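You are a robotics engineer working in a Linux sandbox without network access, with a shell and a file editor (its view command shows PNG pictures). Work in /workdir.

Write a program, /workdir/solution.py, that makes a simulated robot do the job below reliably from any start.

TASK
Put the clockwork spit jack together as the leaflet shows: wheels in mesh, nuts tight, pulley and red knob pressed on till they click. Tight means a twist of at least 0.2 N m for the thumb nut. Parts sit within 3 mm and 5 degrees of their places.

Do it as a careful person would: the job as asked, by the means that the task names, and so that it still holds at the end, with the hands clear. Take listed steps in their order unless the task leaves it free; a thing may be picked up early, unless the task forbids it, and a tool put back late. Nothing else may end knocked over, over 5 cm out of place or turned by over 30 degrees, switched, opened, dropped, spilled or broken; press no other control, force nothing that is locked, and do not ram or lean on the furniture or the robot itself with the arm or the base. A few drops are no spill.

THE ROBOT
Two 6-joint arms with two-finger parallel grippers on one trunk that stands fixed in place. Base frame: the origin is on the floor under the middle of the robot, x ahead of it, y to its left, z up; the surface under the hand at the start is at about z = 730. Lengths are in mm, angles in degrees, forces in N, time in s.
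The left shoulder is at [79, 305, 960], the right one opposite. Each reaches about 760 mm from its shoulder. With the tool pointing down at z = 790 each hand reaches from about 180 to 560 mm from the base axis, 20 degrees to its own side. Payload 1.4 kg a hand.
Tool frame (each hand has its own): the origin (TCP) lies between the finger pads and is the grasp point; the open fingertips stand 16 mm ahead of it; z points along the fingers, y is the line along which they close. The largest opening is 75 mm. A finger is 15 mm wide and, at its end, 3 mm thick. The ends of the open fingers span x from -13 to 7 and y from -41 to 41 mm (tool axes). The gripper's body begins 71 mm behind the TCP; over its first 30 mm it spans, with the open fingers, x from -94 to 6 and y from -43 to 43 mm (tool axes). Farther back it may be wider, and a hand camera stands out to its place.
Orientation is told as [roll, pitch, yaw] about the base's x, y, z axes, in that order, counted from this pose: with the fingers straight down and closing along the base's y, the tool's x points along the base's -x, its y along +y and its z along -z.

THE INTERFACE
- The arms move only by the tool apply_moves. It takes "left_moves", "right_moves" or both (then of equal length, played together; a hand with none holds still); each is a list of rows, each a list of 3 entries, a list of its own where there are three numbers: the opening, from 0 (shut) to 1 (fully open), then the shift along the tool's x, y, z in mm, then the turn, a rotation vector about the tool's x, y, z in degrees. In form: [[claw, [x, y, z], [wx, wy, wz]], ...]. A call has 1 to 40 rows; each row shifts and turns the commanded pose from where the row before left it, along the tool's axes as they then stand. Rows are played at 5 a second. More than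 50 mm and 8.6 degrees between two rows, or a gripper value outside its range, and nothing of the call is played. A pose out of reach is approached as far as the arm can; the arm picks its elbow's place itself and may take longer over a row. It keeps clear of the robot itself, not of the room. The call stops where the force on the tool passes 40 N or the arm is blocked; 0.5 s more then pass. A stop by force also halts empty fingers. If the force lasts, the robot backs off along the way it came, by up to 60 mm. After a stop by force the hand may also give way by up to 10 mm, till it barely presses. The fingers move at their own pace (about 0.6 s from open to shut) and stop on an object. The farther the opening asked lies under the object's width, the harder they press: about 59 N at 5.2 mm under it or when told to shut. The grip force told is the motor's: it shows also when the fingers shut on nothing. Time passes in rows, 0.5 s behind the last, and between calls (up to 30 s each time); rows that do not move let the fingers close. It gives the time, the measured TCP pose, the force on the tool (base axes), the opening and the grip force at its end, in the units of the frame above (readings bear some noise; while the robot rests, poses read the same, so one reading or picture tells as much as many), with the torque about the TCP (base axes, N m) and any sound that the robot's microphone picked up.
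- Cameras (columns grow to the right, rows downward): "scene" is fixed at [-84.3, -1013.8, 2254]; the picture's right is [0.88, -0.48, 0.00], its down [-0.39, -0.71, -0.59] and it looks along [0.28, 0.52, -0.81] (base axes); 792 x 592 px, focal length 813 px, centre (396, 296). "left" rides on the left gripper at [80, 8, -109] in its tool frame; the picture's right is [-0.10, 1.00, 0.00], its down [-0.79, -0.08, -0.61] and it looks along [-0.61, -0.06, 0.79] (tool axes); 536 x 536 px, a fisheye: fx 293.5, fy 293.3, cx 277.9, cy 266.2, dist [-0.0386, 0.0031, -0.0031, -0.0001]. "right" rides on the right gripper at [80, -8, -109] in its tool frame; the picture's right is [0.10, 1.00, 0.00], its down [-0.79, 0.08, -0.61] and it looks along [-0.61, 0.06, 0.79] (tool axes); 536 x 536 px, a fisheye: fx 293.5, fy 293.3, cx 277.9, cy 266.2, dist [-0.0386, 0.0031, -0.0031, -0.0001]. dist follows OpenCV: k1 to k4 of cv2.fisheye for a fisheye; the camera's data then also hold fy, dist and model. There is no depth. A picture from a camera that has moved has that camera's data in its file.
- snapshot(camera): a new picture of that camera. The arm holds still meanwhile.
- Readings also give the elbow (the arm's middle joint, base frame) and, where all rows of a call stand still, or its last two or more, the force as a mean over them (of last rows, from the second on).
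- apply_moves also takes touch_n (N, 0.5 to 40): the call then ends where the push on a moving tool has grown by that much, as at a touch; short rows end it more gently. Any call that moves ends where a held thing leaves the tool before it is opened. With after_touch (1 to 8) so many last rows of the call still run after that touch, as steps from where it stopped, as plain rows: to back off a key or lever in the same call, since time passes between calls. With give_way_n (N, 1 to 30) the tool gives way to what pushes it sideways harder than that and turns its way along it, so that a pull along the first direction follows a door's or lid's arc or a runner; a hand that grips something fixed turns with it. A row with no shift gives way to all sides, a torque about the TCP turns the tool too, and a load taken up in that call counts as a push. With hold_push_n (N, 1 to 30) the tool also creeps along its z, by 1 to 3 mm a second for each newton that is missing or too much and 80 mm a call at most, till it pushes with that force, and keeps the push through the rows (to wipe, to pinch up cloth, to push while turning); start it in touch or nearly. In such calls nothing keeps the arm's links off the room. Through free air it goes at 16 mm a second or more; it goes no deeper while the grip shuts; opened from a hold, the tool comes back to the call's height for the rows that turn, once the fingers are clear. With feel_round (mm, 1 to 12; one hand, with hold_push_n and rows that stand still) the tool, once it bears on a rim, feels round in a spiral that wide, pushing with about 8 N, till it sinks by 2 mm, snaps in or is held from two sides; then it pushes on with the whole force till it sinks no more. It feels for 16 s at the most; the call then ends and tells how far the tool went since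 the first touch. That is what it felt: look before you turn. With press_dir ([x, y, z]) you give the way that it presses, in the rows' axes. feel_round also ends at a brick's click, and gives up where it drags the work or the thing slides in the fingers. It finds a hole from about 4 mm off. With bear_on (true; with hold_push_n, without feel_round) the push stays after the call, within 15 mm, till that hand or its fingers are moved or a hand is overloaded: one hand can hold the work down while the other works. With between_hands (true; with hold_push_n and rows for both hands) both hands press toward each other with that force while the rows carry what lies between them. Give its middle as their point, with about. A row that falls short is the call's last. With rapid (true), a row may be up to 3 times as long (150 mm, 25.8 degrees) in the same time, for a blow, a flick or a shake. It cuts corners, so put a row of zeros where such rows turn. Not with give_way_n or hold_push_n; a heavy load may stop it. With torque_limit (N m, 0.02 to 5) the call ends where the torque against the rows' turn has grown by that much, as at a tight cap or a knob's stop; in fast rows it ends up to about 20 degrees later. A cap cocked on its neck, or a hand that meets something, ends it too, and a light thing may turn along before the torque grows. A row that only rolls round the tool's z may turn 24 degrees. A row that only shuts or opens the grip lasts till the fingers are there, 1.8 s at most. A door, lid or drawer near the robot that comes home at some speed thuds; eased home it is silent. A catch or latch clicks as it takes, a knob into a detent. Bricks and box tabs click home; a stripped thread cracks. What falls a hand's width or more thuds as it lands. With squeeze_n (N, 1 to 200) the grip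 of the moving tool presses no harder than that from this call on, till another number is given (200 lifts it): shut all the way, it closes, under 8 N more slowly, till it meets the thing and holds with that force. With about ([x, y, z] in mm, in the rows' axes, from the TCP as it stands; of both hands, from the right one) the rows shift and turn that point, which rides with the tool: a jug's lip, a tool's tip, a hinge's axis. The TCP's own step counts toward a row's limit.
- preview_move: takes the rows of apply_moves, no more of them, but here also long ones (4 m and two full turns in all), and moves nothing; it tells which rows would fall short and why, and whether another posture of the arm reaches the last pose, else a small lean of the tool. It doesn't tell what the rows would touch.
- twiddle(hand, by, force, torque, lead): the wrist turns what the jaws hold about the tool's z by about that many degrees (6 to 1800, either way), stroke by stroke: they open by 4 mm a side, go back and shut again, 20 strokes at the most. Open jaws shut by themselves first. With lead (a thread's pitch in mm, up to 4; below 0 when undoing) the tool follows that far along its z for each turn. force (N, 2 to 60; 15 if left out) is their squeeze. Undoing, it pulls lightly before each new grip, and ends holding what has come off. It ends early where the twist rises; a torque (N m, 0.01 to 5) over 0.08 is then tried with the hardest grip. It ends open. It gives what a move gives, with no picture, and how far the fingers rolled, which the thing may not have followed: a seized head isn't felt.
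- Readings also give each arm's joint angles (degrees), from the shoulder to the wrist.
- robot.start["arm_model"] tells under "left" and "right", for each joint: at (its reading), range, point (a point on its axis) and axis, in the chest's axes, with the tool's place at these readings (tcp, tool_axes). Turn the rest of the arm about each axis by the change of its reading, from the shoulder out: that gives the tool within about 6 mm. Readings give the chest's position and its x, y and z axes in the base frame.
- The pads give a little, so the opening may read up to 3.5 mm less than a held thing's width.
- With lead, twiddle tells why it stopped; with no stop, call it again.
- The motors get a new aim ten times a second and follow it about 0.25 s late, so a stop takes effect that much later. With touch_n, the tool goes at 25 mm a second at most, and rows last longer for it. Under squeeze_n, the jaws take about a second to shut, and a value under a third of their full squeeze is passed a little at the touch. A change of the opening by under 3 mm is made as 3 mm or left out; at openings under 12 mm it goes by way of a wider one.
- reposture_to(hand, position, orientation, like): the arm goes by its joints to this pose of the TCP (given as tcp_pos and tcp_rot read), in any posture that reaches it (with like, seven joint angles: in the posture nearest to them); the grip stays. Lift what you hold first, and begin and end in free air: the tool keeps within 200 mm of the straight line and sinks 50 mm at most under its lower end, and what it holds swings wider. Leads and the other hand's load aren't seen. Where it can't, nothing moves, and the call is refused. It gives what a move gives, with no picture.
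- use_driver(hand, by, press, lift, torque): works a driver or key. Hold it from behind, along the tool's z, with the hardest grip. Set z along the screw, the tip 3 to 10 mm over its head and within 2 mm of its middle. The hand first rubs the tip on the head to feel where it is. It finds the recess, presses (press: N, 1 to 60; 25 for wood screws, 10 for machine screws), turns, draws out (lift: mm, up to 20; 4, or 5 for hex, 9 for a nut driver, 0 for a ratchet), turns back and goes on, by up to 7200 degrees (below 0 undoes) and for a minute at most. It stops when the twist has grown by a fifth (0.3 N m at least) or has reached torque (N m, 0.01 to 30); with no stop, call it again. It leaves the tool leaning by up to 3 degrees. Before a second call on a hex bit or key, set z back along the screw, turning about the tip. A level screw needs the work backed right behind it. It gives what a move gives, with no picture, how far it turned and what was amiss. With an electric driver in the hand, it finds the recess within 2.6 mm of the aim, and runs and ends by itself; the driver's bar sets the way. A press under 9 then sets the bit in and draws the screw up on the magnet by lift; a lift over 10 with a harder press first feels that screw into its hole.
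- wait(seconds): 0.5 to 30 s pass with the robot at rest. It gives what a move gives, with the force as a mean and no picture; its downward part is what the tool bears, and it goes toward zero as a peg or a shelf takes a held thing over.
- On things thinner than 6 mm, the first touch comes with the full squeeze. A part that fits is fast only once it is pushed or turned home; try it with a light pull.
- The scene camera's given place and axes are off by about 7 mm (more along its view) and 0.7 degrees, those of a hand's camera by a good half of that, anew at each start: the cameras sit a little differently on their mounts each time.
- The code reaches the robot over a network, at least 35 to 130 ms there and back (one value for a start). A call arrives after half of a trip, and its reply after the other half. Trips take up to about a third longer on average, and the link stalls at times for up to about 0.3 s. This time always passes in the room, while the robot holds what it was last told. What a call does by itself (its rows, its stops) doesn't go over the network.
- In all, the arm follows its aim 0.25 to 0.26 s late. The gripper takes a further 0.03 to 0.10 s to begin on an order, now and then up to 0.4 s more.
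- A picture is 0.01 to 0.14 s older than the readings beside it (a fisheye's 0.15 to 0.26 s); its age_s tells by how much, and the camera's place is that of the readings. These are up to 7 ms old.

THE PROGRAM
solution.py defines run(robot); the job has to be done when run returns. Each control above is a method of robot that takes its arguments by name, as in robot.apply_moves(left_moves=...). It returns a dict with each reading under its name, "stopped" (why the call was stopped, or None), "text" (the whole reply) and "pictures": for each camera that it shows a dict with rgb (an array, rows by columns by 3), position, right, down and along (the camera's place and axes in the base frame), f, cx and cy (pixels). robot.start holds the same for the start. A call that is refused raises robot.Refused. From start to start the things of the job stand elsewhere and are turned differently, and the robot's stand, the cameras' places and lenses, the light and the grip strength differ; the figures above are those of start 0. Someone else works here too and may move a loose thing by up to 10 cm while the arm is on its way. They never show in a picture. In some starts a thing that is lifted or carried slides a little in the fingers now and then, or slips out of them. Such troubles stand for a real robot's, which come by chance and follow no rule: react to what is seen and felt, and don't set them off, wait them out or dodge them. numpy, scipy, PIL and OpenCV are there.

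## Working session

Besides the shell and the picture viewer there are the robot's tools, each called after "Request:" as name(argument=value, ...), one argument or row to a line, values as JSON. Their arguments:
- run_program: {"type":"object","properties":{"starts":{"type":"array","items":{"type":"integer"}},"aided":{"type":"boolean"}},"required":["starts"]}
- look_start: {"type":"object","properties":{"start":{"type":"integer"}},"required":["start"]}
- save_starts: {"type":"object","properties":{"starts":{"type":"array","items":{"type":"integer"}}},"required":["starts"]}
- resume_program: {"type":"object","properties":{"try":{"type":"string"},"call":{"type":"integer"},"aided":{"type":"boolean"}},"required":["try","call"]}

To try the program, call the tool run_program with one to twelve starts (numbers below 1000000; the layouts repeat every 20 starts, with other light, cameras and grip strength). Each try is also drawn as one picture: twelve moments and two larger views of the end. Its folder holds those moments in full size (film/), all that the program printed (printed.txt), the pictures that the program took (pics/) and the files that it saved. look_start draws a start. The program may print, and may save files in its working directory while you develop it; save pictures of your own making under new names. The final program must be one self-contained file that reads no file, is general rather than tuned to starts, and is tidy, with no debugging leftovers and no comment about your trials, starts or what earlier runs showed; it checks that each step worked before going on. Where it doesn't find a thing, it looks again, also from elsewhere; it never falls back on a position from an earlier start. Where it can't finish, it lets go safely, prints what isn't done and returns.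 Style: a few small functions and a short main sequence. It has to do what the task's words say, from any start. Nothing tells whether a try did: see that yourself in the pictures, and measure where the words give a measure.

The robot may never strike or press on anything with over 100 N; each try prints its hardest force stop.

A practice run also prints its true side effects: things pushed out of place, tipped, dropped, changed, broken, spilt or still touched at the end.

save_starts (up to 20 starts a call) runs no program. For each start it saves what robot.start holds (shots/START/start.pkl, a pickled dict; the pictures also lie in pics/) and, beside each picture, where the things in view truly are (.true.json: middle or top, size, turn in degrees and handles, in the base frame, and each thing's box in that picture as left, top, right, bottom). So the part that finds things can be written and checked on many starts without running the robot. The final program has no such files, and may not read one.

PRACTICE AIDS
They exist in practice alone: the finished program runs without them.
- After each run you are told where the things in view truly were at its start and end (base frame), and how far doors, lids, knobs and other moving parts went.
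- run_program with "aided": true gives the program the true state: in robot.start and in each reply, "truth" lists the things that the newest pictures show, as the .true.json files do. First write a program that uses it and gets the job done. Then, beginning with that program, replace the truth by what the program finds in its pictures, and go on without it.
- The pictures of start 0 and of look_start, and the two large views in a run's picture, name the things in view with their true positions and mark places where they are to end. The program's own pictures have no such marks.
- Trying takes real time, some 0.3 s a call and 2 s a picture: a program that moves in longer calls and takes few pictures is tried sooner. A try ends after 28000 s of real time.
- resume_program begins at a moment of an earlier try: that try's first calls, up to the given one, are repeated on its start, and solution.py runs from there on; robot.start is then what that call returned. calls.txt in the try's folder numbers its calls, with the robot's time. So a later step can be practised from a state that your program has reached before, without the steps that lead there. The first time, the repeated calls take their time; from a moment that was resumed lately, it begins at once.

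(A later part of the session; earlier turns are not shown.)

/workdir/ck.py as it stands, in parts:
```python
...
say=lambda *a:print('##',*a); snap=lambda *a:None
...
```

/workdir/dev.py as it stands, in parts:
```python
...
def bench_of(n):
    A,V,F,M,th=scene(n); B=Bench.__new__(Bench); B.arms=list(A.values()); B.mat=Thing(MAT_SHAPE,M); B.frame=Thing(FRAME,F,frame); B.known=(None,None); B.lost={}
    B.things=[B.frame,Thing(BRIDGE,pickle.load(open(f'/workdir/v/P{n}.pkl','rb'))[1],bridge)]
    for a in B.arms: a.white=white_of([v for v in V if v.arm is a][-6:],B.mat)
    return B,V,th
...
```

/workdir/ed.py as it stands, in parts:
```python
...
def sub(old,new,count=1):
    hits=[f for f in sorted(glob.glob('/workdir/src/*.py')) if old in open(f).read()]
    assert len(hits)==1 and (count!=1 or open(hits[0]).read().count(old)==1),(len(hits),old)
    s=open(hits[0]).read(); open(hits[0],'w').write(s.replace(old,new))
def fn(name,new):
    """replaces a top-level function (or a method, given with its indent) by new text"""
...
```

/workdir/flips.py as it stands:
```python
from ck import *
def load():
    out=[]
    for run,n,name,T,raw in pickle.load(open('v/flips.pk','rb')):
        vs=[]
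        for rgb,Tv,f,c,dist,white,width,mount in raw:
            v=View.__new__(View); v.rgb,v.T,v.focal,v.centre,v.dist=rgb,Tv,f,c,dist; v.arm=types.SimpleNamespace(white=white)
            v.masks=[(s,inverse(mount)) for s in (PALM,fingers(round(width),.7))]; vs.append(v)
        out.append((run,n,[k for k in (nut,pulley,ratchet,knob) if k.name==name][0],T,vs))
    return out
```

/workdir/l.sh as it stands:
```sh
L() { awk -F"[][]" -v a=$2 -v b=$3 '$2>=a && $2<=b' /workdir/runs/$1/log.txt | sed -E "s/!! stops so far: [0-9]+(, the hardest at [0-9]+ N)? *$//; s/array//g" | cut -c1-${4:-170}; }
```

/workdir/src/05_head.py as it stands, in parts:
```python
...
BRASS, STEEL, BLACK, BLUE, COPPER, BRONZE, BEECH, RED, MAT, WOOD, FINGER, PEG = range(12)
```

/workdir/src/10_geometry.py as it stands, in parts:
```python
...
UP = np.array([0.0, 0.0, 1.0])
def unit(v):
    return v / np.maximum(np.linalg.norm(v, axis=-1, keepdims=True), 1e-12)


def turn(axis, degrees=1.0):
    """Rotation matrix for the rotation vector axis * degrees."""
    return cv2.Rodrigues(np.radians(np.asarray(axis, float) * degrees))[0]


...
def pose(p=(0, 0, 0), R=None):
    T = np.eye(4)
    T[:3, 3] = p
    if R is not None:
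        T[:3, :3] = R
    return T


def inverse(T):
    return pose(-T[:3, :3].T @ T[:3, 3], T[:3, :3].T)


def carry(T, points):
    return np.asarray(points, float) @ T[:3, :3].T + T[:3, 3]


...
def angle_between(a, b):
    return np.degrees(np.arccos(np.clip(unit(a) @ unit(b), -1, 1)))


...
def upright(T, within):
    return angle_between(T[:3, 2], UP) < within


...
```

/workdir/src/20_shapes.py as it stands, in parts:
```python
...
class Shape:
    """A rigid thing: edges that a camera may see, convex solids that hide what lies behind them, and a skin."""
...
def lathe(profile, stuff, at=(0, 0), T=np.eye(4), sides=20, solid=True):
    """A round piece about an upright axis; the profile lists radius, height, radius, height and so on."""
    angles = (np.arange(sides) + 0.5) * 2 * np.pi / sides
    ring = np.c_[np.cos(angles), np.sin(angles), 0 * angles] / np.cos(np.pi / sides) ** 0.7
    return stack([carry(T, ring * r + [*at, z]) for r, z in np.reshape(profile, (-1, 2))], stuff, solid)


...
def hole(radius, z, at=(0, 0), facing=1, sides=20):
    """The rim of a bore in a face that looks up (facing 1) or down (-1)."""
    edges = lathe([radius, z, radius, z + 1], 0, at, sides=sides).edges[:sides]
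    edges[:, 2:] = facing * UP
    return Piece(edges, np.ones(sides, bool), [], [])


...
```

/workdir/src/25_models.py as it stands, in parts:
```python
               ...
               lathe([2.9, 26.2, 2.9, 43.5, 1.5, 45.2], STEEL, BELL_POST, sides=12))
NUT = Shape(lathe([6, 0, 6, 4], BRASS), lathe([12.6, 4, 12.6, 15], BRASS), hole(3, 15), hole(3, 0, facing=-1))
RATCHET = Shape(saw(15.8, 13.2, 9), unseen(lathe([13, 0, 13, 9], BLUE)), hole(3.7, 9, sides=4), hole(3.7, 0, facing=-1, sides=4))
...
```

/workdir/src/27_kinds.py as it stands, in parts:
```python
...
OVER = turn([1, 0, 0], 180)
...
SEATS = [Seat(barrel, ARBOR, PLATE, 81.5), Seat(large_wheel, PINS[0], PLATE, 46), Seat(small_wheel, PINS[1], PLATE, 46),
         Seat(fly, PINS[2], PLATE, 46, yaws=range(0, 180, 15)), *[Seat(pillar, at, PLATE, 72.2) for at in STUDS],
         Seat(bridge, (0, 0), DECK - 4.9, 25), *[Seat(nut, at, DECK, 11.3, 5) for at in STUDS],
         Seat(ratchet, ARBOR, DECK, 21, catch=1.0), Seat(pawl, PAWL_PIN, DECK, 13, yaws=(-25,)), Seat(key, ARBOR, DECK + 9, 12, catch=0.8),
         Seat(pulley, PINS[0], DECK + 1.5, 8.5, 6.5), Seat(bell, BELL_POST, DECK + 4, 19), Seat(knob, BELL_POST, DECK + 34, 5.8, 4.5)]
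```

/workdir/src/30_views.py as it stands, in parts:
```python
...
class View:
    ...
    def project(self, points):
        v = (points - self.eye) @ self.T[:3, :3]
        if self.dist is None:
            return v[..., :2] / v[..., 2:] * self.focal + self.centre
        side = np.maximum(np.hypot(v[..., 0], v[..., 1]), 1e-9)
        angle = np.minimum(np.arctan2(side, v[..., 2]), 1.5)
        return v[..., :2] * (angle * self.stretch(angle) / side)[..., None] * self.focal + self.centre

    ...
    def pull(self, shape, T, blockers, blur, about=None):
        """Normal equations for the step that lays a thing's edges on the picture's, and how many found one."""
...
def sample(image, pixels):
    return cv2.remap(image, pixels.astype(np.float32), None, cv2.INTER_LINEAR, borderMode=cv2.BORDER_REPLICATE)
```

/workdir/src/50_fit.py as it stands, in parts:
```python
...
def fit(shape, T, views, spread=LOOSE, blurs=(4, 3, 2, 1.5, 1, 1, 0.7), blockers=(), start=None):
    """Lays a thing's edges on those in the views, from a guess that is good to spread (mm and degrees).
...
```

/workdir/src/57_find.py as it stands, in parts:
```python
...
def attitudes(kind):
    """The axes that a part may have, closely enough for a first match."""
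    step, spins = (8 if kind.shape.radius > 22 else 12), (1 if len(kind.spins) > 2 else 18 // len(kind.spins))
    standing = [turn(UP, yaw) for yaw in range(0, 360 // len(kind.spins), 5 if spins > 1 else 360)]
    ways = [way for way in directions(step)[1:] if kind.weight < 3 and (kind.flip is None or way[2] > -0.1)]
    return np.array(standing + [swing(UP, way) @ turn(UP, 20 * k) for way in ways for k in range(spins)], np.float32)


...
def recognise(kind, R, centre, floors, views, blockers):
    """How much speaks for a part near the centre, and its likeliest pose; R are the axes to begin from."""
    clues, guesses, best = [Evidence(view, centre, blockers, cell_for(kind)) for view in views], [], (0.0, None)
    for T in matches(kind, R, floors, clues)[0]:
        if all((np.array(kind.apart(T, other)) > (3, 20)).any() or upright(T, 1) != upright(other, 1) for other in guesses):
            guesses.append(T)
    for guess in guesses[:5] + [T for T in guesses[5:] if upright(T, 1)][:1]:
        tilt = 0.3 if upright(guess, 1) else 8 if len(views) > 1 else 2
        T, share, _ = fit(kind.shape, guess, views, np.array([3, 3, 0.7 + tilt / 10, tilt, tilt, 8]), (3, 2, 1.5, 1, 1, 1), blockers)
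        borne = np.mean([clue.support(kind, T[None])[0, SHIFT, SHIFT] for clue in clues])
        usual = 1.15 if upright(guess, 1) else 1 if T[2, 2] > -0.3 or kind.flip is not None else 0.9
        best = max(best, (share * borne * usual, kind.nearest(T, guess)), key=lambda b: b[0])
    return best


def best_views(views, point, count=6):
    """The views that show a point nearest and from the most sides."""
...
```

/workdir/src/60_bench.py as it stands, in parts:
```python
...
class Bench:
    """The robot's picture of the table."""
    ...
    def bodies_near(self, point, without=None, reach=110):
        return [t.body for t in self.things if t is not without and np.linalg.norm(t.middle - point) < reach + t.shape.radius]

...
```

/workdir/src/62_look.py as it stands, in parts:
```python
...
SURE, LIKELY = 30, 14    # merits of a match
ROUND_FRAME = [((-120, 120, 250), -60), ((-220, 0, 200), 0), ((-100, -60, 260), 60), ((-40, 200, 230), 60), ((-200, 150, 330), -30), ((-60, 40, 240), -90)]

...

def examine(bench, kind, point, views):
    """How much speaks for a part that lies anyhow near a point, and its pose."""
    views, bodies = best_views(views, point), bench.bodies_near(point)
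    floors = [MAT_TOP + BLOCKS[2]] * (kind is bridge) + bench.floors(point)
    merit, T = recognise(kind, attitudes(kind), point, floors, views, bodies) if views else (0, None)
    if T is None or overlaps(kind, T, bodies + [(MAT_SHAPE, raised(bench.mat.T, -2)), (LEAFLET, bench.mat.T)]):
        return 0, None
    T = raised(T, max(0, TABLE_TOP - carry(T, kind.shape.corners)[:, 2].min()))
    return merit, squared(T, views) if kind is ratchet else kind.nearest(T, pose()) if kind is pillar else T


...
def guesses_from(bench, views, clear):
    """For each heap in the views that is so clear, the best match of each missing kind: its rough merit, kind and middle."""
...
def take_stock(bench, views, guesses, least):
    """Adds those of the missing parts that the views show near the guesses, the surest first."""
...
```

View /workdir/v/m.png

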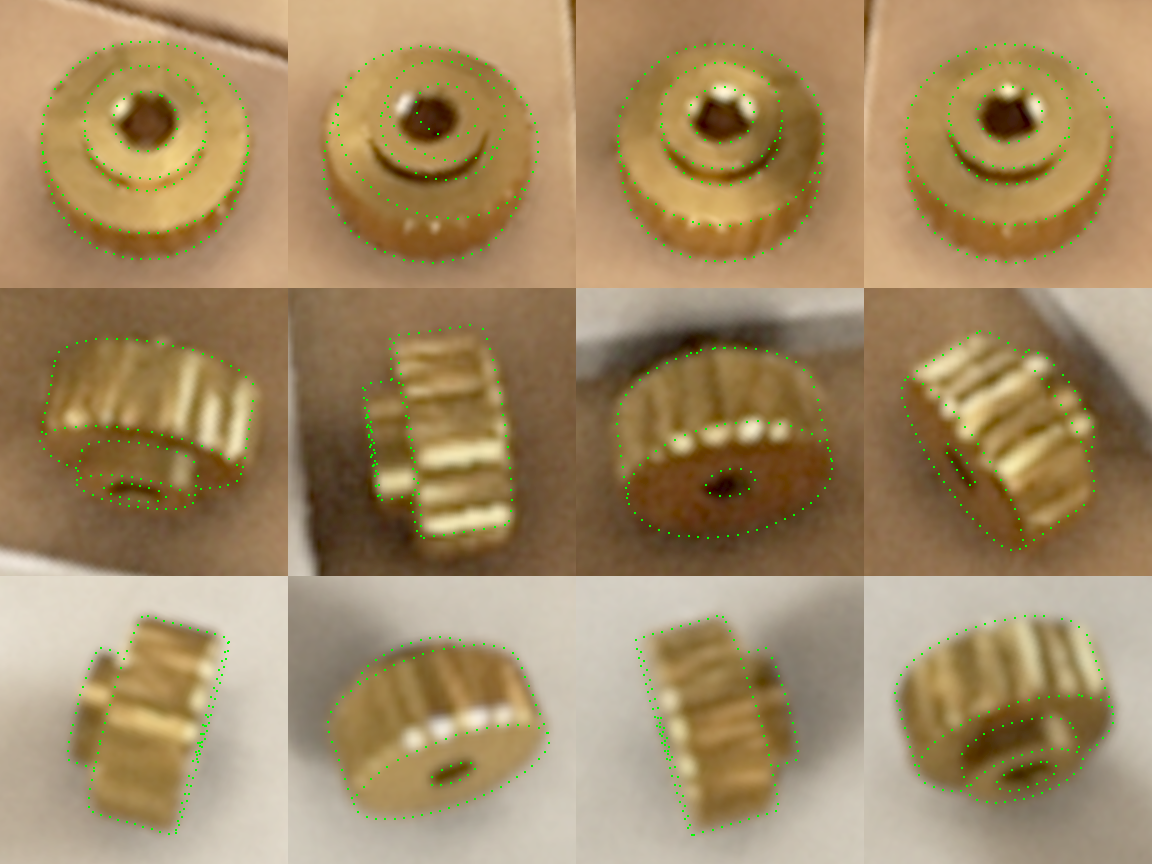

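```bash
cd /workdir && cat ed.py && cat > _e.py <<'E'
from ed import *
sub("NUT = Shape(lathe([6, 0, 6, 4], BRASS), lathe([12.6, 4, 12.6, 15], BRASS), hole(3, 15), hole(3, 0, facing=-1))","NUT = Shape(lathe([7.4, 0, 7.4, 4], BRASS), lathe([12.6, 4, 12.6, 15], BRASS), hole(3, 15), hole(3.8, 0, facing=-1))")
sub('''def examine(bench, kind, point, views):''','''def borne_out(kind, T, view):
    """How much the finer edges of a disc speak for its pose, and the shade in its bore if that is open below only."""
    T = fit(kind.shape, T, [view], np.array([1.5, 1.5, 1.5, 4, 4, 4]), (2, 1.5, 1, 1, 0.7, 0.7))[0]
    found, count = view.pull(kind.shape, T, (), 0.7)[2:]
    ring = np.array([turn(UP, angle)[:, 0] for angle in range(0, 360, 30)]) * kind.shape.radius
    bore, face = np.median(sample(view.rgb, view.project(carry(T, [0.12 * ring, 0.5 * ring]))).mean(2), 1)
    shown = kind in (pulley, knob) and unit(T[:3, 3] - view.eye) @ T[:3, 2] > 0.25
    return found - 0.3 * count + shown * 30 * (min(np.log((face + 5) / (bore + 5)), 0.6) - 0.25)


def right_way_up(kind, T, views, floor):
    """A disc's pose as it is or turned over, whichever the views bear out better."""
    over = [T @ pose([0, 0, 2 * DISCS[kind]], OVER @ turn(UP, yaw)) for yaw in (0, 10, 20)[:3 if kind is ratchet else 1]]
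    poses = [fit(kind.shape, guess, views, np.array([2, 2, 2, 6, 6, 6]), (2, 1.5, 1, 1))[0] for guess in [T, *over]]
    merits = [sum(borne_out(kind, guess, view) for view in views) + 3 * guess[2, 2] for guess in poses]
    say('way up', kind.name, np.round(merits))
    return poses[np.argmax(merits)] if np.argmax(merits) else T


def examine(bench, kind, point, views):''')
sub('''ROUND_FRAME = [''','''DISCS = {nut: 9.5, ratchet: 4.5, pulley: 6.5, knob: 7}    # parts that look much the same turned over about this height
ROUND_FRAME = [''')
E
python3 _e.py; cat > _s.py <<'E'
from flips import *
for run,n,kind,T,vs in load():
    if T[2,2]<-.5 : T=T@pose([0,0,2*DISCS[kind]],OVER)
    print(run,n,round(angle_between(T[:3,2],UP)),end=' '); P=right_way_up(kind,T,vs,0)
E
export OMP_NUM_THREADS=1 OPENBLAS_NUM_THREADS=1; python3 _s.py
```

```text
import glob
def sub(old,new,count=1):
    hits=[f for f in sorted(glob.glob('/workdir/src/*.py')) if old in open(f).read()]
    assert len(hits)==1 and (count!=1 or open(hits[0]).read().count(old)==1),(len(hits),old)
    s=open(hits[0]).read(); open(hits[0],'w').write(s.replace(old,new))
def fn(name,new):
    """replaces a top-level function (or a method, given with its indent) by new text"""
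    import re
    ind=name[:len(name)-len(name.lstrip())]; name=name.strip()
    pat=re.compile(rf'^{ind}def {name}\(.*?(?=^\s{{0,{len(ind)}}}[^\s]|\Z)' if 0 else rf'^{ind}def {name}\([^\n]*\n(?:{ind}    [^\n]*\n|\n(?={ind}    ))*',re.M)
    hits=[f for f in sorted(glob.glob('/workdir/src/*.py')) if pat.search(open(f).read())]
    assert len(hits)==1,(name,hits)
    s=open(hits[0]).read(); assert len(pat.findall(s))==1,name
    open(hits[0],'w').write(pat.sub(lambda m:(new.strip('\n')+'\n') if new else '',s))
031_start0 98 48 ## way up ratchet [ 80.  -9. -20. -17.]
031_start13 490 27 ## way up thumb nut [46. -3.]
031_start13 687 31 ## way up thumb nut [82. 22.]
031_start17 350 54 ## way up thumb nut [42. -4.]
031_start17 381 0 ## way up thumb nut [57. -7.]
031_start17 935 30 ## way up pulley [79. 20.]
031_start17 1025 0 ## way up pulley [143.  88.]
031_start17 1160 0 ## way up red knob [34. -7.]
031_start6 349 34 ## way up thumb nut [96. 33.]
032_start0 98 48 ## way up ratchet [ 85.  -2. -18. -18.]
032_start0 793 0 ## way up thumb nut [75.  1.]
032_start3 696 7 ## way up thumb nut [ 68. 104.]
032_start5 391 90 ## way up thumb nut [18.  2.]
032_start5 420 92 ## way up thumb nut [56. 10.]
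032_start5 448 0 ## way up thumb nut [95. 13.]
032_start5 903 36 ## way up ratchet [ 84. -17. -20. -28.]
032_start5 1028 79 ## way up pulley [21.  3.]
032_start5 1052 1 ## way up pulley [159. 214.]
032_start5 1138 0 ## way up pulley [168. 221.]
032_start5 1225 0 ## way up pulley [157. 207.]
```

```bash
cd /workdir && cat > _e.py <<'E'
from ed import *
fn('right_way_up','''
def turned_over(kind, T, views):
    """By how much the views bear out a disc's pose better if it is turned over."""
    over = [T @ pose([0, 0, 2 * DISCS[kind]], OVER @ turn(UP, yaw)) for yaw in (0, 10, 20)[:3 if kind is ratchet else 1]]
    poses = [fit(kind.shape, guess, views, np.array([2, 2, 2, 6, 6, 6]), (2, 1.5, 1, 1))[0] for guess in [T, *over]]
    merits = [sum(borne_out(kind, guess, view) for view in views) + 3 * guess[2, 2] for guess in poses]
    say('way up', kind.name, round(angle_between(T[:3, 2], UP)), len(views), np.round(merits))
    return max(merits[1:]) - merits[0]
''')
sub('''    merit, T = recognise(kind, attitudes(kind), point, floors, views, bodies) if views else (0, None)
''','''    merit, T = recognise(kind, R, point, floors, views, bodies) if views else (0, None)
    if merit > LIKELY / 2 and kind in DISCS and turned_over(kind, T, views) > 0:
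        merit, T = recognise(kind, R[R[:, :, 2] @ T[:3, 2] < -0.9], carry(T, kind.shape.middle), floors, views, bodies)
''')
sub("    views, bodies = best_views(views, point), bench.bodies_near(point)\n","    views, bodies, R = best_views(views, point), bench.bodies_near(point), attitudes(kind)\n")
sub("tilt = 0.3 if upright(guess, 1) else","tilt = 0.3 if abs(guess[2, 2]) > 0.9998 else")
E
python3 _e.py; grep -n -A22 "^def stock" dev.py | cut -c1-220; grep -n -A12 "^def bench_of" dev.py | cut -c1-220; cat ghost.py | head -30 | cut -c1-200
```

```text
157:def stock(n):
158-    A,V,F,M,th=cached(n); B=Bench.__new__(Bench); B.arms=list(A.values()); B.mat=Thing(MAT_SHAPE,M); B.frame=Thing(FRAME,F,frame); B.known=(None,None); B.lost={}
159-    B.things=[B.frame]+[Thing(K[k].shape,T,K[k]) for k,T in pickle.load(open(f'/workdir/v/S{n}.pkl','rb')) if k!='frame']; return B,V,th
151:def bench_of(n):
152-    A,V,F,M,th=scene(n); B=Bench.__new__(Bench); B.arms=list(A.values()); B.mat=Thing(MAT_SHAPE,M); B.frame=Thing(FRAME,F,frame); B.known=(None,None); B.lost={}
153-    B.things=[B.frame,Thing(BRIDGE,pickle.load(open(f'/workdir/v/P{n}.pkl','rb'))[1],bridge)]
154-    for a in B.arms: a.white=white_of([v for v in V if v.arm is a][-6:],B.mat)
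155-    return B,V,th
156-K={k.name:k for k in NAMES.values()}
157-def stock(n):
158-    A,V,F,M,th=cached(n); B=Bench.__new__(Bench); B.arms=list(A.values()); B.mat=Thing(MAT_SHAPE,M); B.frame=Thing(FRAME,F,frame); B.known=(None,None); B.lost={}
159-    B.things=[B.frame]+[Thing(K[k].shape,T,K[k]) for k,T in pickle.load(open(f'/workdir/v/S{n}.pkl','rb')) if k!='frame']; return B,V,th
"""true and ghost merits on the stored surveys, with and without a per-view refit"""
from dev import *
import dev
old=dev.recognise
def new(kind, R, centre, floors, views, blockers):
    m,T=old(kind,R,centre,floors,views,blockers)
    if T is None: return m,T
    ms=[]
    for v in views:
        T1,share,_=fit(kind.shape,T,[v],np.array([0.7,0.7,0.3,0.1,0.1,0.1]),(1.5,1,1),blockers)
        ms.append(share*Evidence(v,centre,blockers,cell_for(kind)).support(kind,T1[None])[0,SHIFT,SHIFT])
    dev.LAST=(m,np.mean(ms)*(1.15 if upright(T,1) else 1)); return m,T
dev.recognise=new
for n in map(int,sys.argv[1:]):
    B,V,th=stock(n); tr=[]; gh=[]
    for t in B.loose:
        if t.kind is bridge: continue
        B.things.remove(t); m,T=examine(B,t.kind,t.middle,V); B.things.append(t)
        tr.append((round(m),round(dev.LAST[1]),t.kind.name,T is not None and round(t.kind.apart(T,t.T)[0])))
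    Bench.missing=property(lambda s:[k for k in dict.fromkeys(x.kind for x in SEATS) if k is not bridge])
    for r,k,p in sorted(guesses_from(B,V,0.4),key=lambda g:-g[0])[:14]:
        m,T=examine(B,k,p,V)
        if T is not None: gh.append((round(m),round(dev.LAST[1]),k.name,*np.round(carry(inverse(B.mat.T)@T,k.shape.middle)).astype(int).tolist()))
    print(n,'TRUE',sorted(tr)[:3],'GHOST',sorted(gh)[::-1][:2],flush=True)
```

```bash
cd /workdir && cat > ghost.py <<'E'
"""stock-taking on the stored surveys: flip margins, weakest true merits and strongest ghosts"""
from dev import *
import dev
for n in map(int,sys.argv[1:]):
    log=[]; dev.say=lambda *a:log.append(a); dev.snap=lambda *a:None
    B,V,th=bench_of(n); take_stock(B,V,guesses_from(B,V,0.58),LIKELY)
    found=[a for a in log if a[0]=='found']; flips=[]
    for t in B.loose:
        if t.kind in DISCS:
            m=turned_over(t.kind,t.T,best_views(V,t.middle)); flips.append(f'{t.kind.name[:3]}{round(angle_between(t.T[:3,2],UP))}:{-round(m)}')
    miss=[k.name for k in B.missing]; old=Bench.missing; gh=[]
    Bench.missing=property(lambda s:[k for k in dict.fromkeys(x.kind for x in SEATS) if k is not bridge])
    for r,k,p in sorted(guesses_from(B,V,0.4),key=lambda g:-g[0])[:10]:
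        m,T=examine(B,k,p,V)
        if T is not None: gh.append((round(m),k.name,*np.round(carry(inverse(B.mat.T)@T,k.shape.middle)).astype(int).tolist()))
    Bench.missing=old
    print(n,'MISS',miss,' '.join(flips),'LOW',sorted((a[2],a[1]) for a in found)[:2],'GHOST',sorted(gh)[::-1][:1],flush=True)
E
export OMP_NUM_THREADS=1 OPENBLAS_NUM_THREADS=1; (python3 ghost.py 0 1 2 3 4 5 6 7 8 9 > v/g1.txt 2>v/g1.err &) ; (python3 ghost.py 10 11 12 13 14 15 16 17 18 19 > v/g2.txt 2>v/g2.err &); . ./l.sh; L 032_start0 89 160 140 | grep -E "##|!!" | grep -v "in hand"; L 032_start0 640 660 160
```

```text
[89] ## found bridge 1022 [ 526.7 -446.6  776.2] 0
[89] ## found spring barrel 262 [523.6  62.  769.8] 0
[89] ## found large wheel 160 [493.3 153.2 777.5] 0
[89] ## found bell 211 [ 457.5 -290.9  756.6] 0
[89] ## found key 184 [ 404.9 -362.3  763. ] 0
[89] ## found pulley 153 [ 432.1 -419.3  748.2] 0
[89] ## found pillar 135 [551.4 274.7 770.1] 0
[89] ## found fly 125 [442.1 316.2 770.1] 0
[89] ## found pillar 127 [497.3 272.5 770.3] 0
[89] ## found thumb nut 91 [ 384.5 -103.6  749.5] 0
[89] ## found thumb nut 78 [ 369.1 -234.6  749.2] 0
[89] ## found thumb nut 102 [ 376.8 -551.3  749.6] 0
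[89] ## found small wheel 71 [343.9 269.3 758.6] 0
[89] ## found pawl 83 [430.4 161.1 746.6] 0
[89] ## found pillar 50 [324.5 196.8 738.7] 89
[89] ## found ratchet 39 [354.6  28.8 745.2] 49
[89] ## found red knob 54 [ 362.2 -499.2  750.1] 0
[89] ## ===== bring_frame clock 272.1 cpu 97 MB 335 22:37
[98] ## inspect ratchet 54 ((0.3471517614318976, 1.1213775268219408), 48)
[98] ## plan ratchet 48 cost 2.1 1.4 1
[103] ## approach ratchet right 105 [ 3.3  1.5  0.2 -0.  -0.9  0.5] 31.6 [ 2.1  1.2 18. ] [-0.3 -0.2 -0.9]
[108] ## at [ 1.   0.8 -1.8] [-0.2  0.5 -0.1 -0.8 -0.1  0.1]
[111] ## next False 1.0 0
[111] ## next False 1.0 0
[117] ## down [ 1.6 -0.6 -2.6  0.2 -0.2  0. ] [-0.9 -1.   3.5]
[120] ## plan frame 0 cost 1.4 0.3 1
[123] ## approach frame right 788 [-0.1 14.7  0.2  0.2  0.1  0. ] 6 [-9.5  7.8 49.1] [-0.5  0.2 -0.9]
[123] ## TROUBLE the frame isn't where it was
[132] ## find jack [0.76, 0.4, 0.31, 0.16, 0.13] [0.1 0.1 0.3 0.  0.4 0.1]
[132] ## plan frame 0 cost 1.5 0.2 1
[134] ## approach frame right 1502 [ 1.2 -0.1  1.2  0.2  0.1  0. ] 6 [-10.6   9.8  49.6] [-0.3 -0.1 -0.9]
[138] ## at [-0.8  0.2  1.6] [-0.   0.2 -0.1 -0.6 -0.   0.3]
[141] ## next False 0.2 0
[141] ## next False 0.2 0
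[147] ## down [ 2.8  5.   6.7  0.3 -0.2 -0.1] [ -2.6  -2.  -10.4]
[151] ## jack 0.62 [-1.6 -0.   4.5  0.5  0.3  0.2]
[151] ## ===== s0 clock 469.3 cpu 108 MB 397 22:38
[151] ## plan spring barrel 0 cost 1.6 0.7 1
[155] ## approach spring barrel left 263 [ 6.3 -1.   0.7 -0.1  0.1  0. ] 16 [-1.3  0.  46.3] [ 0.2  0.  -1. ]
[155] ## TROUBLE the spring barrel isn't where it was
[640] r 1  [225.7, 167.1, 827.4] F [-0.6, -1.2, 1.3] M [-0.03, -0.02, -0.03] w 34.8 0.0 
[641] r 22  [238.9, 110.2, 825.6] F [4.0, 1.0, 3.4] M [-0.13, 0.05, -0.29] w 34.8 0.1 
[642] r 2  [239.3, 111.0, 826.3] F [2.0, -5.0, 1.3] M [-0.07, 0.01, -0.26] w 34.8 0.5 
[643] r 2  [239.1, 111.1, 826.4] F [1.7, -8.4, -0.7] M [-0.05, 0.06, -0.19] w 35.1 1.2 
[644] r 1 {'squeeze_n': 25} [243.8, 111.9, 826.6] F [4.1, -3.8, 0.6] M [-0.12, 0.02, -0.17] w 24.0 22.3 
[645] r 20 {'torque_limit': 0.15} [230.2, 150.4, 826.3] F [1.0, 2.6, 0.4] M [-0.06, 0.02, 0.04] w 23.8 21.3 
[645] ## stroke 1216 152 None [-18.9  18.   -5. ] [1.  2.6 0.4] -0.03
[646] r 1  [228.1, 151.5, 825.7] F [1.7, -5.5, 2.4] M [0.02, -0.03, -0.12] w 23.8 21.6 
[647] r 1  [220.4, 167.0, 828.9] F [-1.7, -3.5, 0.7] M [-0.06, -0.01, -0.01] w 34.8 0.1 
[648] r 22  [238.7, 110.7, 826.1] F [4.3, -0.9, 0.5] M [-0.11, 0.11, -0.22] w 34.8 1.0 
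[649] r 2  [239.2, 110.9, 826.3] F [3.0, -5.3, -0.7] M [-0.07, 0.0, -0.23] w 34.8 1.0 
[650] r 2  [239.0, 111.0, 826.4] F [3.4, -4.5, -0.4] M [-0.09, 0.07, -0.2] w 35.1 1.5 
[651] r 1 {'squeeze_n': 25} [243.4, 112.3, 826.9] F [4.1, -6.5, -0.4] M [-0.1, -0.03, -0.1] w 23.8 22.1 
[652] r 20 {'torque_limit': 0.15} [229.8, 150.2, 826.4] F [0.2, -0.3, -0.3] M [-0.03, -0.01, 0.02] w 23.8 22.0 
[652] ## stroke 1368 152 None [-19.3  17.8  -4.5] [ 0.2 -0.3 -0.3] 0.02
[653] r 1  [227.8, 151.4, 826.5] F [2.7, -6.2, 1.6] M [-0.04, 0.07, -0.05] w 23.8 22.2 
[654] r 1  [216.0, 168.0, 830.4] F [-1.5, -3.0, 0.6] M [-0.05, -0.01, -0.04] w 34.8 0.1 
[655] r 22  [223.3, 98.6, 831.0] F [1.5, -4.4, 3.7] M [0.07, 0.0, -0.21] w 34.6 0.0 
[656] r 2  [224.3, 97.8, 829.8] F [-3.0, -9.8, 3.4] M [0.04, -0.11, -0.12] w 34.3 0.1 
[657] r 2  [225.0, 97.5, 829.8] F [-3.3, -9.4, 5.4] M [0.13, -0.13, -0.13] w 34.3 0.1 
[658] r 1 {'squeeze_n': 25} [235.8, 100.4, 828.6] F [-0.3, -4.8, 7.1] M [0.06, -0.07, -0.04] w 0.0 30.7 
[658] ## TROUBLE the fingers missed the nut
[659] r 1  [228.6, 99.1, 829.3] F [-3.0, -7.1, 5.9] M [0.09, -0.08, -0.04] w 15.7 0.1 
[660] r 7  [232.2, 112.5, 858.7] F [-1.9, -5.1, -1.8] M [0.04, -0.04, 0.01] w 15.9 0.0 
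```

```bash
cd /workdir && . ./l.sh; L 032_start0 660 842 150 | grep -E "##|!!" | grep -v -E "## (jack|tighten)|torque" | cut -c1-130; grep "## found" runs/032_start0/log.txt | cut -c1-70
```

```text
[672] ## stroke 0 152 None [-7.1  4.4 -0.2] [1.9 2.  2.5] 0.06
[679] ## stroke 152 152 None [-16.7  15.7  -3.7] [-0.3  0.4  1. ] 0.01
[686] ## stroke 304 152 None [-18.8  17.9  -6.6] [1.4 3.3 0.9] -0.1
[693] ## stroke 456 152 None [-20.4  18.5  -5.4] [ 0.2 -0.2  0. ] -0.02
[700] ## stroke 608 152 None [-21.   18.4  -4. ] [ 1.7  3.2 -2.3] -0.18
[707] ## stroke 760 152 None [-22.   18.9  -3.5] [ 1.4  3.2 -0.1] -0.07
[713] ## TROUBLE the fingers missed the nut
[727] ## stroke 0 144 None [-8.9  5.   1.3] [-1.4  0.2  5.1] 0.18
[734] ## stroke 144 144 None [-5.8  1.7  1. ] [-0.6 -4.7  7.4] 0.1
[781] ## height thumb nut 1 [(0.4, -0.8), (0.33, 1.1), (0.19, 6.6), (0.17, 8.6), (0.2, 12.1)] [-0.2  0.1 -0.8 -0.6  0.   0.4]
[781] ## ===== s10 clock 1782.9 cpu 147 MB 420 22:53
[781] ## plan thumb nut 0 cost 1.3 0.7 1
[784] ## approach thumb nut right 121 [ 8.9  1.7 -0.2  0.1  0.1  0. ] 25.2 [-1.3  0.  19.9] [ 0.2  0.  -1. ]
[784] ## TROUBLE the thumb nut isn't where it was
[793] ## inspect thumb nut 70 ((8.191864118793031, 0.06317226206557888), 0)
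[793] ## plan thumb nut 0 cost 1.3 0.7 1
[795] ## approach thumb nut right 118 [ 1.5 -0.2 -0.1  0.   0.1  0. ] 25.2 [-1.3  0.  19.9] [ 0.2  0.  -1. ]
[798] ## at [-0.6 -0.1  0.7] [-0.4 -1.   1.  -0.3 -0.1 -0.1]
[801] ## in hand (74, ([ 0.5,  0.2, -0.2,  0.1,  2.1, -0.1])) (83, ([ 1.4,  0.1, -1. ,  0.1,  3.4, -0.1])) 
[801] ## next True 1.3 0
[801] ## next True 1.3 0
[804] ## TROUBLE the arm doesn't get to its place
[805] ## next False 1.3 0
[808] ## in hand (69, ([ 0.3, -0.1, -0.2,  0. ,  1. , -0. ])) (67, ([ 0.8, -0.1, -0.8, -0. ,  1.6, -0. ])) 
[811] ## down [-27.6  12.   -9.2   0.6   2.    0.1] [ 0.6  0.1 -0.7]
[823] ## inspect thumb nut 0 False
[823] ## TROUBLE the thumb nut isn't where it was
[831] ## review bell 0
[831] ## review key 0
[831] ## found bell 164 [ 497.  -301.6  756.6] 0
[831] ## found key 139 [ 436.5 -365.8  763.2] 0
[831] ## found thumb nut 32 [448.2  95.7 753.6] 45
[841] ## inspect thumb nut 0 False
[841] ## TROUBLE the thumb nut isn't where it was
[89] ## found bridge 1022 [ 526.7 -446.6  776.2] 0
[89] ## found spring barrel 262 [523.6  62.  769.8] 0
[89] ## found large wheel 160 [493.3 153.2 777.5] 0
[89] ## found bell 211 [ 457.5 -290.9  756.6] 0
[89] ## found key 184 [ 404.9 -362.3  763. ] 0
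[89] ## found pulley 153 [ 432.1 -419.3  748.2] 0
[89] ## found pillar 135 [551.4 274.7 770.1] 0
[89] ## found fly 125 [442.1 316.2 770.1] 0
[89] ## found pillar 127 [497.3 272.5 770.3] 0
[89] ## found thumb nut 91 [ 384.5 -103.6  749.5] 0
[89] ## found thumb nut 78 [ 369.1 -234.6  749.2] 0
[89] ## found thumb nut 102 [ 376.8 -551.3  749.6] 0
[89] ## found small wheel 71 [343.9 269.3 758.6] 0
[89] ## found pawl 83 [430.4 161.1 746.6] 0
[89] ## found pillar 50 [324.5 196.8 738.7] 89
[89] ## found ratchet 39 [354.6  28.8 745.2] 49
[89] ## found red knob 54 [ 362.2 -499.2  750.1] 0
[831] ## found bell 164 [ 497.  -301.6  756.6] 0
[831] ## found key 139 [ 436.5 -365.8  763.2] 0
[831] ## found thumb nut 32 [448.2  95.7 753.6] 45
[849] ## found pawl 72 [522.  150.2 749.3] 6
[930] ## found pulley 99 [ 456.3 -426.4  746.6] 0
```

```bash
cd /workdir && . ./l.sh; L 032_start0 575 612 175; grep -rh "joints allow" runs/0[01]*/printed.txt runs/0[01]*/log.txt 2>/dev/null | head -3 | cut -c1-500; grep -rh -o -E "!! .*" runs/03*/log.txt | sed -E 's/[0-9]+(\.[0-9]+)?/N/g; s/stops so far: N(, the hardest at N N)?( \| )?//; s/(left|right) hand/H/' | sort | uniq -c | sort -rn | cut -c1-330
```

```text
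[575] r 5  [246.6, 131.3, 840.2] F [-0.1, 0.1, 1.1] M [-0.04, -0.01, 0.01] w 24.6 59.0 
[576] r 4  [247.1, 131.3, 837.3] F [-2.5, -2.7, 1.4] M [-0.02, -0.07, 0.02] w 24.6 58.9 
[576] ## tap [0.  0.5] -0.5 [ 0.1  1.2 -6. ] [-2.5 -2.7  1.4] 263.16
[576] ## end [ 0.1  1.2  5.3  0.3 -0.2 -0. ]
[577] r 1  [246.5, 131.7, 838.1] F [0.5, 1.2, 0.1] M [-0.04, -0.02, 0.0] w 24.6 59.0 
[578] r 1  [246.0, 131.9, 838.0] F [0.7, 1.8, 0.4] M [-0.07, 0.0, -0.01] w 40.5 0.0 
[579] r 5  [247.3, 131.3, 865.0] F [-0.1, -1.3, -0.7] M [0.02, -0.03, -0.02] w 40.5 0.2 
[580] ## jack 0.44 [0.1 1.2 4.4 0.7 0.6 0.3]
[580] ## height thumb nut 1 [(0.35, -0.4), (0.29, 0.3), (0.14, 7.6), (0.19, 9.0), (0.13, 12.1)] [-0.2  0.1 -0.4 -0.2 -0.  -0.1]
[581] r 20  [247.8, 128.6, 862.5] F [-2.0, -3.2, 0.5] M [0.02, -0.05, 0.04] w 35.4 0.0 
[582] ## jack 0.46 [-0.1 -0.   3.   0.3 -0.2 -0.4]
[583] r 2  [247.6, 130.3, 849.7] F [0.0, 0.2, 0.7] M [-0.02, 0.03, 0.04] w 35.4 0.1 
[584] r 5  [247.4, 130.3, 830.7] F [-1.6, -2.4, 0.9] M [0.01, -0.01, -0.02] w 35.4 0.0 
[585] r 12  [242.8, 132.0, 832.7] F [3.2, 6.0, 0.9] M [-0.06, 0.02, -0.03] w 35.4 0.0 
[586] r 2  [246.5, 129.8, 834.7] F [-1.0, -2.3, 0.7] M [0.02, -0.03, 0.01] w 35.4 0.1 
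[587] r 2  [245.1, 130.2, 831.7] F [0.9, -0.8, 0.0] M [0.01, 0.04, 0.0] w 35.4 0.1 
[588] r 1 {'squeeze_n': 25} [243.9, 130.6, 832.2] F [-1.1, -3.7, 0.0] M [0.04, -0.03, 0.0] w 25.1 21.5 
[589] r 20 {'torque_limit': 0.15} [245.9, 133.2, 832.2] F [2.7, 2.5, 0.7] M [-0.04, 0.06, 0.06] w 25.1 22.1 
[589] ## stroke 0 152 None [-3.4  1.3 -2. ] [2.7 2.5 0.7] 0.05
[590] r 1  [245.5, 132.9, 831.5] F [0.2, -1.7, -2.0] M [0.02, 0.06, 0.02] w 25.1 22.0 
[591] r 1  [245.5, 132.9, 831.5] F [-0.5, -2.0, -1.2] M [-0.01, 0.0, 0.03] w 35.1 0.1 
[592] r 22  [241.6, 131.5, 831.1] F [2.5, 5.5, 0.2] M [0.0, 0.01, -0.05] w 35.1 0.1 
[593] r 2  [243.7, 129.6, 831.9] F [-1.5, -4.0, 0.3] M [0.02, -0.03, -0.05] w 35.1 0.0 
[594] r 2  [247.9, 129.6, 830.2] F [1.0, 3.4, -0.5] M [-0.04, 0.0, -0.01] w 35.1 0.1 
[595] r 1 {'squeeze_n': 25} [247.6, 129.1, 830.1] F [1.5, 3.5, -0.1] M [-0.06, 0.06, 0.0] w 25.1 21.8 
[596] r 20 {'torque_limit': 0.15} [245.3, 133.6, 830.1] F [1.5, 0.9, 0.9] M [0.13, -0.13, 0.03] w 25.1 21.2 
[596] ## stroke 152 152 None [-4.   1.7 -3.7] [1.5 0.9 0.9] 0.02
[597] r 1  [245.0, 133.4, 829.4] F [-2.2, -2.4, 0.6] M [0.08, -0.04, -0.03] w 25.1 21.5 
[598] r 1  [245.0, 133.3, 829.6] F [-0.9, -1.9, -0.2] M [-0.02, 0.03, 0.01] w 35.1 0.1 
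[599] r 22  [243.6, 129.7, 830.0] F [0.6, 3.0, -0.6] M [-0.02, 0.02, -0.02] w 35.1 0.1 
[600] r 2  [243.7, 129.9, 833.8] F [-1.4, -0.5, -0.1] M [-0.03, -0.08, 0.01] w 35.1 0.0 
[601] r 2  [246.1, 130.1, 832.3] F [-1.9, -2.6, 0.0] M [0.02, 0.01, -0.04] w 35.1 0.1 
[602] r 1 {'squeeze_n': 25} [246.9, 130.1, 832.8] F [-1.6, -0.5, 1.4] M [-0.01, 0.04, -0.02] w 24.8 22.8 
[603] r 19 {'torque_limit': 0.15} [246.4, 132.6, 832.9] F [2.3, 1.4, 2.3] M [0.06, 0.0, 0.05] w 24.8 24.0 
[603] ## stroke 304 152 None [-2.9  0.7 -0.5] [2.3 1.4 2.3] 0.04
[604] r 1  [246.7, 132.1, 832.6] F [-1.3, -1.1, 0.6] M [0.09, -0.07, -0.01] w 24.8 23.0 
[605] r 1  [246.7, 133.1, 833.0] F [-1.5, -2.0, -1.1] M [0.04, -0.03, -0.01] w 34.8 0.0 
[606] r 22  [243.9, 127.2, 829.9] F [1.5, 3.8, 0.5] M [-0.01, 0.0, -0.07] w 34.8 0.1 
[607] r 2  [242.2, 131.7, 829.0] F [-0.4, -2.8, 0.5] M [0.01, -0.04, -0.01] w 34.8 0.0 
[608] r 2  [246.1, 129.0, 830.0] F [-0.6, -0.1, -1.8] M [0.01, -0.02, -0.04] w 34.8 0.0 
[609] r 1 {'squeeze_n': 25} [247.2, 129.7, 831.7] F [1.0, 3.3, 0.1] M [0.0, 0.14, -0.01] w 24.8 21.8 
[610] r 19 {'torque_limit': 0.15} [246.3, 133.2, 831.0] F [1.0, 2.5, 0.3] M [-0.02, -0.08, 0.04] w 24.8 20.8 
[610] ## stroke 456 152 None [-3.   1.3 -1.9] [1.  2.5 0.3] 0.03
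[611] r 1  [245.7, 132.3, 830.1] F [-1.2, -4.4, 0.2] M [0.12, -0.12, 0.03] w 24.8 21.2 
[612] r 1  [246.3, 132.4, 830.4] F [0.6, 0.9, 0.6] M [-0.01, -0.01, 0.05] w 34.8 0.1 
[1] apply l 14  [301.1, 472.5, 936.4] F [1.3, 1.0, 0.2] M [0.02, 0.01, -0.01] w 75.1 0.0 left joints allow a turn about the tool's z of: [110.0, -140.0]
[2] apply r 21  [301.9, -472.6, 936.9] F [0.5, 0.3, 0.3] M [-0.03, -0.03, 0.01] w 75.1 0.0 right joints allow a turn about the tool's z of: [140.0, -100.0]
[3] apply l 22  [471.3, 327.8, 902.1] F [-3.1, 0.2, 0.3] M [0.01, -0.01, -0.03] w 75.1 0.0 left joints allow a turn about the tool's z of: [120.0, -120.0]
   1703 !! 
     35 !! stopped in row N (H): the torque grew by the amount asked; the commanded pose is now the measured one
      8 !! heard: snap
      2 !! stopped in row N (H): the held thing left the tool; the commanded pose is now the measured one
      1 !! stopped in row N (H): the force on the tool passed its limit at N N (the readings are from after the stop); the commanded pose is now the measured one
      1 !! stopped in row N (H): the arm was blocked; the commanded pose is now the measured one
```

```bash
cd /workdir && . ./l.sh; L 032_start0 613 640 155; L 032_start0 794 812 150; cat v/g1.txt v/g2.txt; tail -n 3 v/g1.err
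```

```text
[613] r 22  [245.0, 128.3, 829.8] F [1.8, 5.5, -0.2] M [-0.04, -0.01, -0.05] w 34.8 0.2 
[614] r 2  [242.7, 127.4, 828.8] F [-1.1, -3.7, 1.5] M [0.02, -0.06, 0.06] w 34.8 0.4 
[615] r 2  [242.4, 127.9, 828.9] F [-0.2, -2.5, 0.3] M [0.03, -0.06, -0.01] w 34.8 0.2 
[616] r 1 {'squeeze_n': 25} [243.7, 128.3, 828.9] F [-0.3, -0.6, 1.1] M [-0.01, -0.04, 0.03] w 25.4 21.9 
[617] r 20 {'torque_limit': 0.15} [242.7, 136.8, 830.0] F [0.4, 1.7, 0.8] M [0.25, -0.17, 0.07] w 24.6 23.9 
[617] ## stroke 608 152 None [-6.6  4.8 -2.6] [0.4 1.7 0.8] 0.06
[618] r 1  [243.0, 135.9, 829.1] F [-3.4, -5.3, 0.1] M [0.3, -0.28, -0.03] w 24.8 23.5 
[619] r 1  [242.9, 136.3, 829.6] F [0.0, -0.4, 1.3] M [-0.03, -0.06, -0.04] w 34.8 0.0 
[620] r 22  [241.5, 110.4, 827.7] F [2.5, 4.5, 0.6] M [-0.1, -0.01, -0.08] w 33.5 0.1 
[621] r 2  [241.3, 110.7, 827.5] F [0.0, -5.6, -1.9] M [-0.06, 0.01, -0.11] w 33.5 0.5 
[622] r 2  [240.9, 111.0, 828.5] F [-0.5, -7.7, -0.9] M [-0.09, 0.04, -0.08] w 33.5 0.2 
[623] r 1 {'squeeze_n': 25} [245.1, 111.3, 828.6] F [1.7, -5.4, 0.2] M [-0.01, -0.01, -0.08] w 24.0 21.9 
[624] r 20 {'torque_limit': 0.15} [234.5, 148.1, 828.8] F [-1.4, 1.5, 0.7] M [-0.09, 0.08, -0.01] w 23.8 21.6 
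[624] ## stroke 760 152 None [-14.7  15.9  -3.7] [-1.4  1.5  0.7] -0.01
[625] r 1  [230.5, 149.8, 828.5] F [-2.1, -5.8, 1.0] M [-0.01, 0.0, -0.08] w 23.8 22.3 
[626] r 1  [233.1, 155.0, 830.2] F [-0.9, -3.0, 0.8] M [-0.04, -0.03, -0.06] w 34.8 0.3 
[627] r 22  [240.2, 111.2, 827.3] F [0.1, -5.1, 1.5] M [-0.05, -0.01, -0.15] w 34.8 0.0 
[628] r 2  [240.2, 111.5, 827.5] F [-0.8, -8.5, -2.0] M [-0.07, 0.05, -0.17] w 34.8 0.1 
[629] r 2  [240.2, 111.6, 827.6] F [0.4, -8.5, -2.0] M [-0.05, 0.03, -0.22] w 34.8 0.5 
[630] r 1 {'squeeze_n': 25} [244.7, 112.0, 827.7] F [1.4, -5.7, -0.3] M [-0.07, -0.06, -0.09] w 23.8 22.2 
[631] r 20 {'torque_limit': 0.15} [232.1, 149.1, 827.8] F [1.2, 3.8, -0.1] M [-0.15, 0.1, 0.02] w 23.8 22.9 
[631] ## stroke 912 152 None [-17.1  16.8  -4.3] [ 1.2  3.8 -0.1] -0.06
[632] r 1  [229.7, 150.1, 827.2] F [0.1, -5.4, 2.6] M [-0.12, 0.11, -0.08] w 23.8 21.6 
[633] r 1  [230.0, 157.1, 828.9] F [-1.7, -2.2, -0.2] M [-0.08, -0.03, -0.03] w 34.8 0.7 
[634] r 22  [239.3, 111.7, 827.3] F [-1.0, -8.4, -1.1] M [-0.09, 0.04, -0.22] w 34.8 0.2 
[635] r 2  [239.4, 111.6, 826.7] F [0.8, -7.3, 3.3] M [0.01, -0.01, -0.23] w 34.8 0.2 
[636] r 2  [239.3, 111.7, 826.8] F [2.0, -3.5, 4.2] M [-0.06, -0.02, -0.18] w 34.8 0.4 
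[637] r 1 {'squeeze_n': 25} [244.0, 112.1, 826.5] F [4.2, -3.3, 5.4] M [0.0, 0.01, -0.15] w 24.0 22.3 
[638] r 20 {'torque_limit': 0.15} [231.9, 149.2, 826.8] F [0.8, 3.3, 1.4] M [-0.14, 0.06, 0.02] w 24.0 22.7 
[638] ## stroke 1064 152 None [-17.2  16.9  -4.9] [0.8 3.3 1.4] -0.05
[639] r 1  [229.1, 150.5, 826.3] F [-0.5, -7.2, 2.5] M [0.01, 0.06, -0.08] w 23.8 22.1 
[640] r 1  [225.7, 167.1, 827.4] F [-0.6, -1.2, 1.3] M [-0.03, -0.02, -0.03] w 34.8 0.0 
[794] r 25  [387.9, -560.2, 787.8] F [2.3, -1.1, -0.6] M [0.03, 0.0, 0.02] w 38.9 0.0 
[795] ## approach thumb nut right 118 [ 1.5 -0.2 -0.1  0.   0.1  0. ] 25.2 [-1.3  0.  19.9] [ 0.2  0.  -1. ]
[796] r 2  [394.0, -555.8, 775.5] F [-0.3, 0.5, 0.4] M [0.02, 0.11, 0.02] w 38.9 0.0 
[797] r 2  [390.4, -559.2, 774.6] F [-0.7, 2.3, 1.4] M [0.01, -0.03, -0.05] w 38.9 0.0 
[798] r 3  [390.7, -559.4, 762.7] F [1.2, 0.0, 0.5] M [0.0, 0.05, 0.01] w 38.9 0.1 
[798] ## at [-0.6 -0.1  0.7] [-0.4 -1.   1.  -0.3 -0.1 -0.1]
[799] r 1 {'squeeze_n': 60} [390.1, -559.1, 762.2] F [0.0, 1.5, 1.4] M [-0.05, -0.05, 0.02] w 24.6 58.5 
[800] r 4  [390.3, -559.3, 782.4] F [1.7, -0.5, -1.7] M [-0.01, 0.0, 0.0] w 24.6 58.9 
[801] ## in hand (74, ([ 0.5,  0.2, -0.2,  0.1,  2.1, -0.1])) (83, ([ 1.4,  0.1, -1. ,  0.1,  3.4, -0.1])) 
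[801] ## next True 1.3 0
[801] ## next True 1.3 0
[802] r 38  [325.9, -53.5, 855.3] F [9.3, -2.4, 1.2] M [0.01, 0.05, -0.01] w 24.6 59.1 
[803] r 4  [323.9, -53.5, 854.2] F [8.5, -6.4, 3.0] M [0.05, 0.04, 0.06] w 24.6 59.0 
[804] r 4  [323.0, -53.0, 854.1] F [10.7, -5.7, 3.8] M [0.05, 0.04, 0.1] w 24.6 58.7 
[804] ## TROUBLE the arm doesn't get to its place
[805] r 5  [299.3, -51.2, 866.4] F [1.2, -0.1, -1.2] M [0.01, -0.06, 0.03] w 24.6 59.3 
[805] ## next False 1.3 0
[806] r 21  [396.5, -202.3, 771.3] F [1.1, 0.5, 1.3] M [0.0, 0.06, 0.02] w 24.6 59.5 
[807] r 4  [409.6, -210.6, 776.2] F [2.8, 0.7, -1.4] M [0.0, 0.04, -0.02] w 24.6 58.6 
[808] ## in hand (69, ([ 0.3, -0.1, -0.2,  0. ,  1. , -0. ])) (67, ([ 0.8, -0.1, -0.8, -0. ,  1.6, -0. ])) 
[809] r 5  [413.2, -215.9, 764.2] F [-0.3, 0.9, 0.6] M [0.0, 0.02, -0.03] w 24.6 59.1 
[810] r 7  [407.2, -217.0, 757.2] F [-1.7, 1.4, 7.6] M [-0.12, -0.02, -0.03] w 24.6 58.9 
[811] r 9  [395.6, -207.7, 751.4] F [0.6, 0.1, -0.7] M [0.01, -0.01, 0.01] w 24.6 59.0 
[811] ## down [-27.6  12.   -9.2   0.6   2.    0.1] [ 0.6  0.1 -0.7]
[812] r 1  [390.0, -204.5, 750.6] F [1.8, -0.6, -1.1] M [0.02, 0.0, 0.03] w 24.6 59.2 
```

```bash
cd /workdir && cat build.py; cat > t/peek.py <<'E'
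def run(robot):
    s=robot.start
    print({k:v for k,v in s.items() if k.startswith('right')})
    for c in ('right','scene'):
        r=robot.snapshot(camera=c)
        print([(t.get('name'),t.get('middle'),t.get('turn')) for t in r.get('truth',[]) if 'frame' in str(t.get('name')) or 'nut' in str(t.get('name'))])
E
cp t/peek.py solution.py
```

```text
#!/usr/bin/env python3
"""build.py [test.py ...] : concatenates src (and tests) into solution.py; with no test, the debug lines are stripped"""
import glob,sys,re
parts=[open(f).read().strip('\n') for f in sorted(glob.glob('/workdir/src/*.py'))]
if len(sys.argv)==1: parts=['\n'.join(l for l in p.split('\n') if not re.match(r'\s*(say|snap)\(',l)) for p in parts]
parts+=[open(f).read() for f in sys.argv[1:]]
text='\n\n\n'.join(parts)+'\n'; compile(text,'solution.py','exec')
open('/workdir/solution.py','w').write(text)
```

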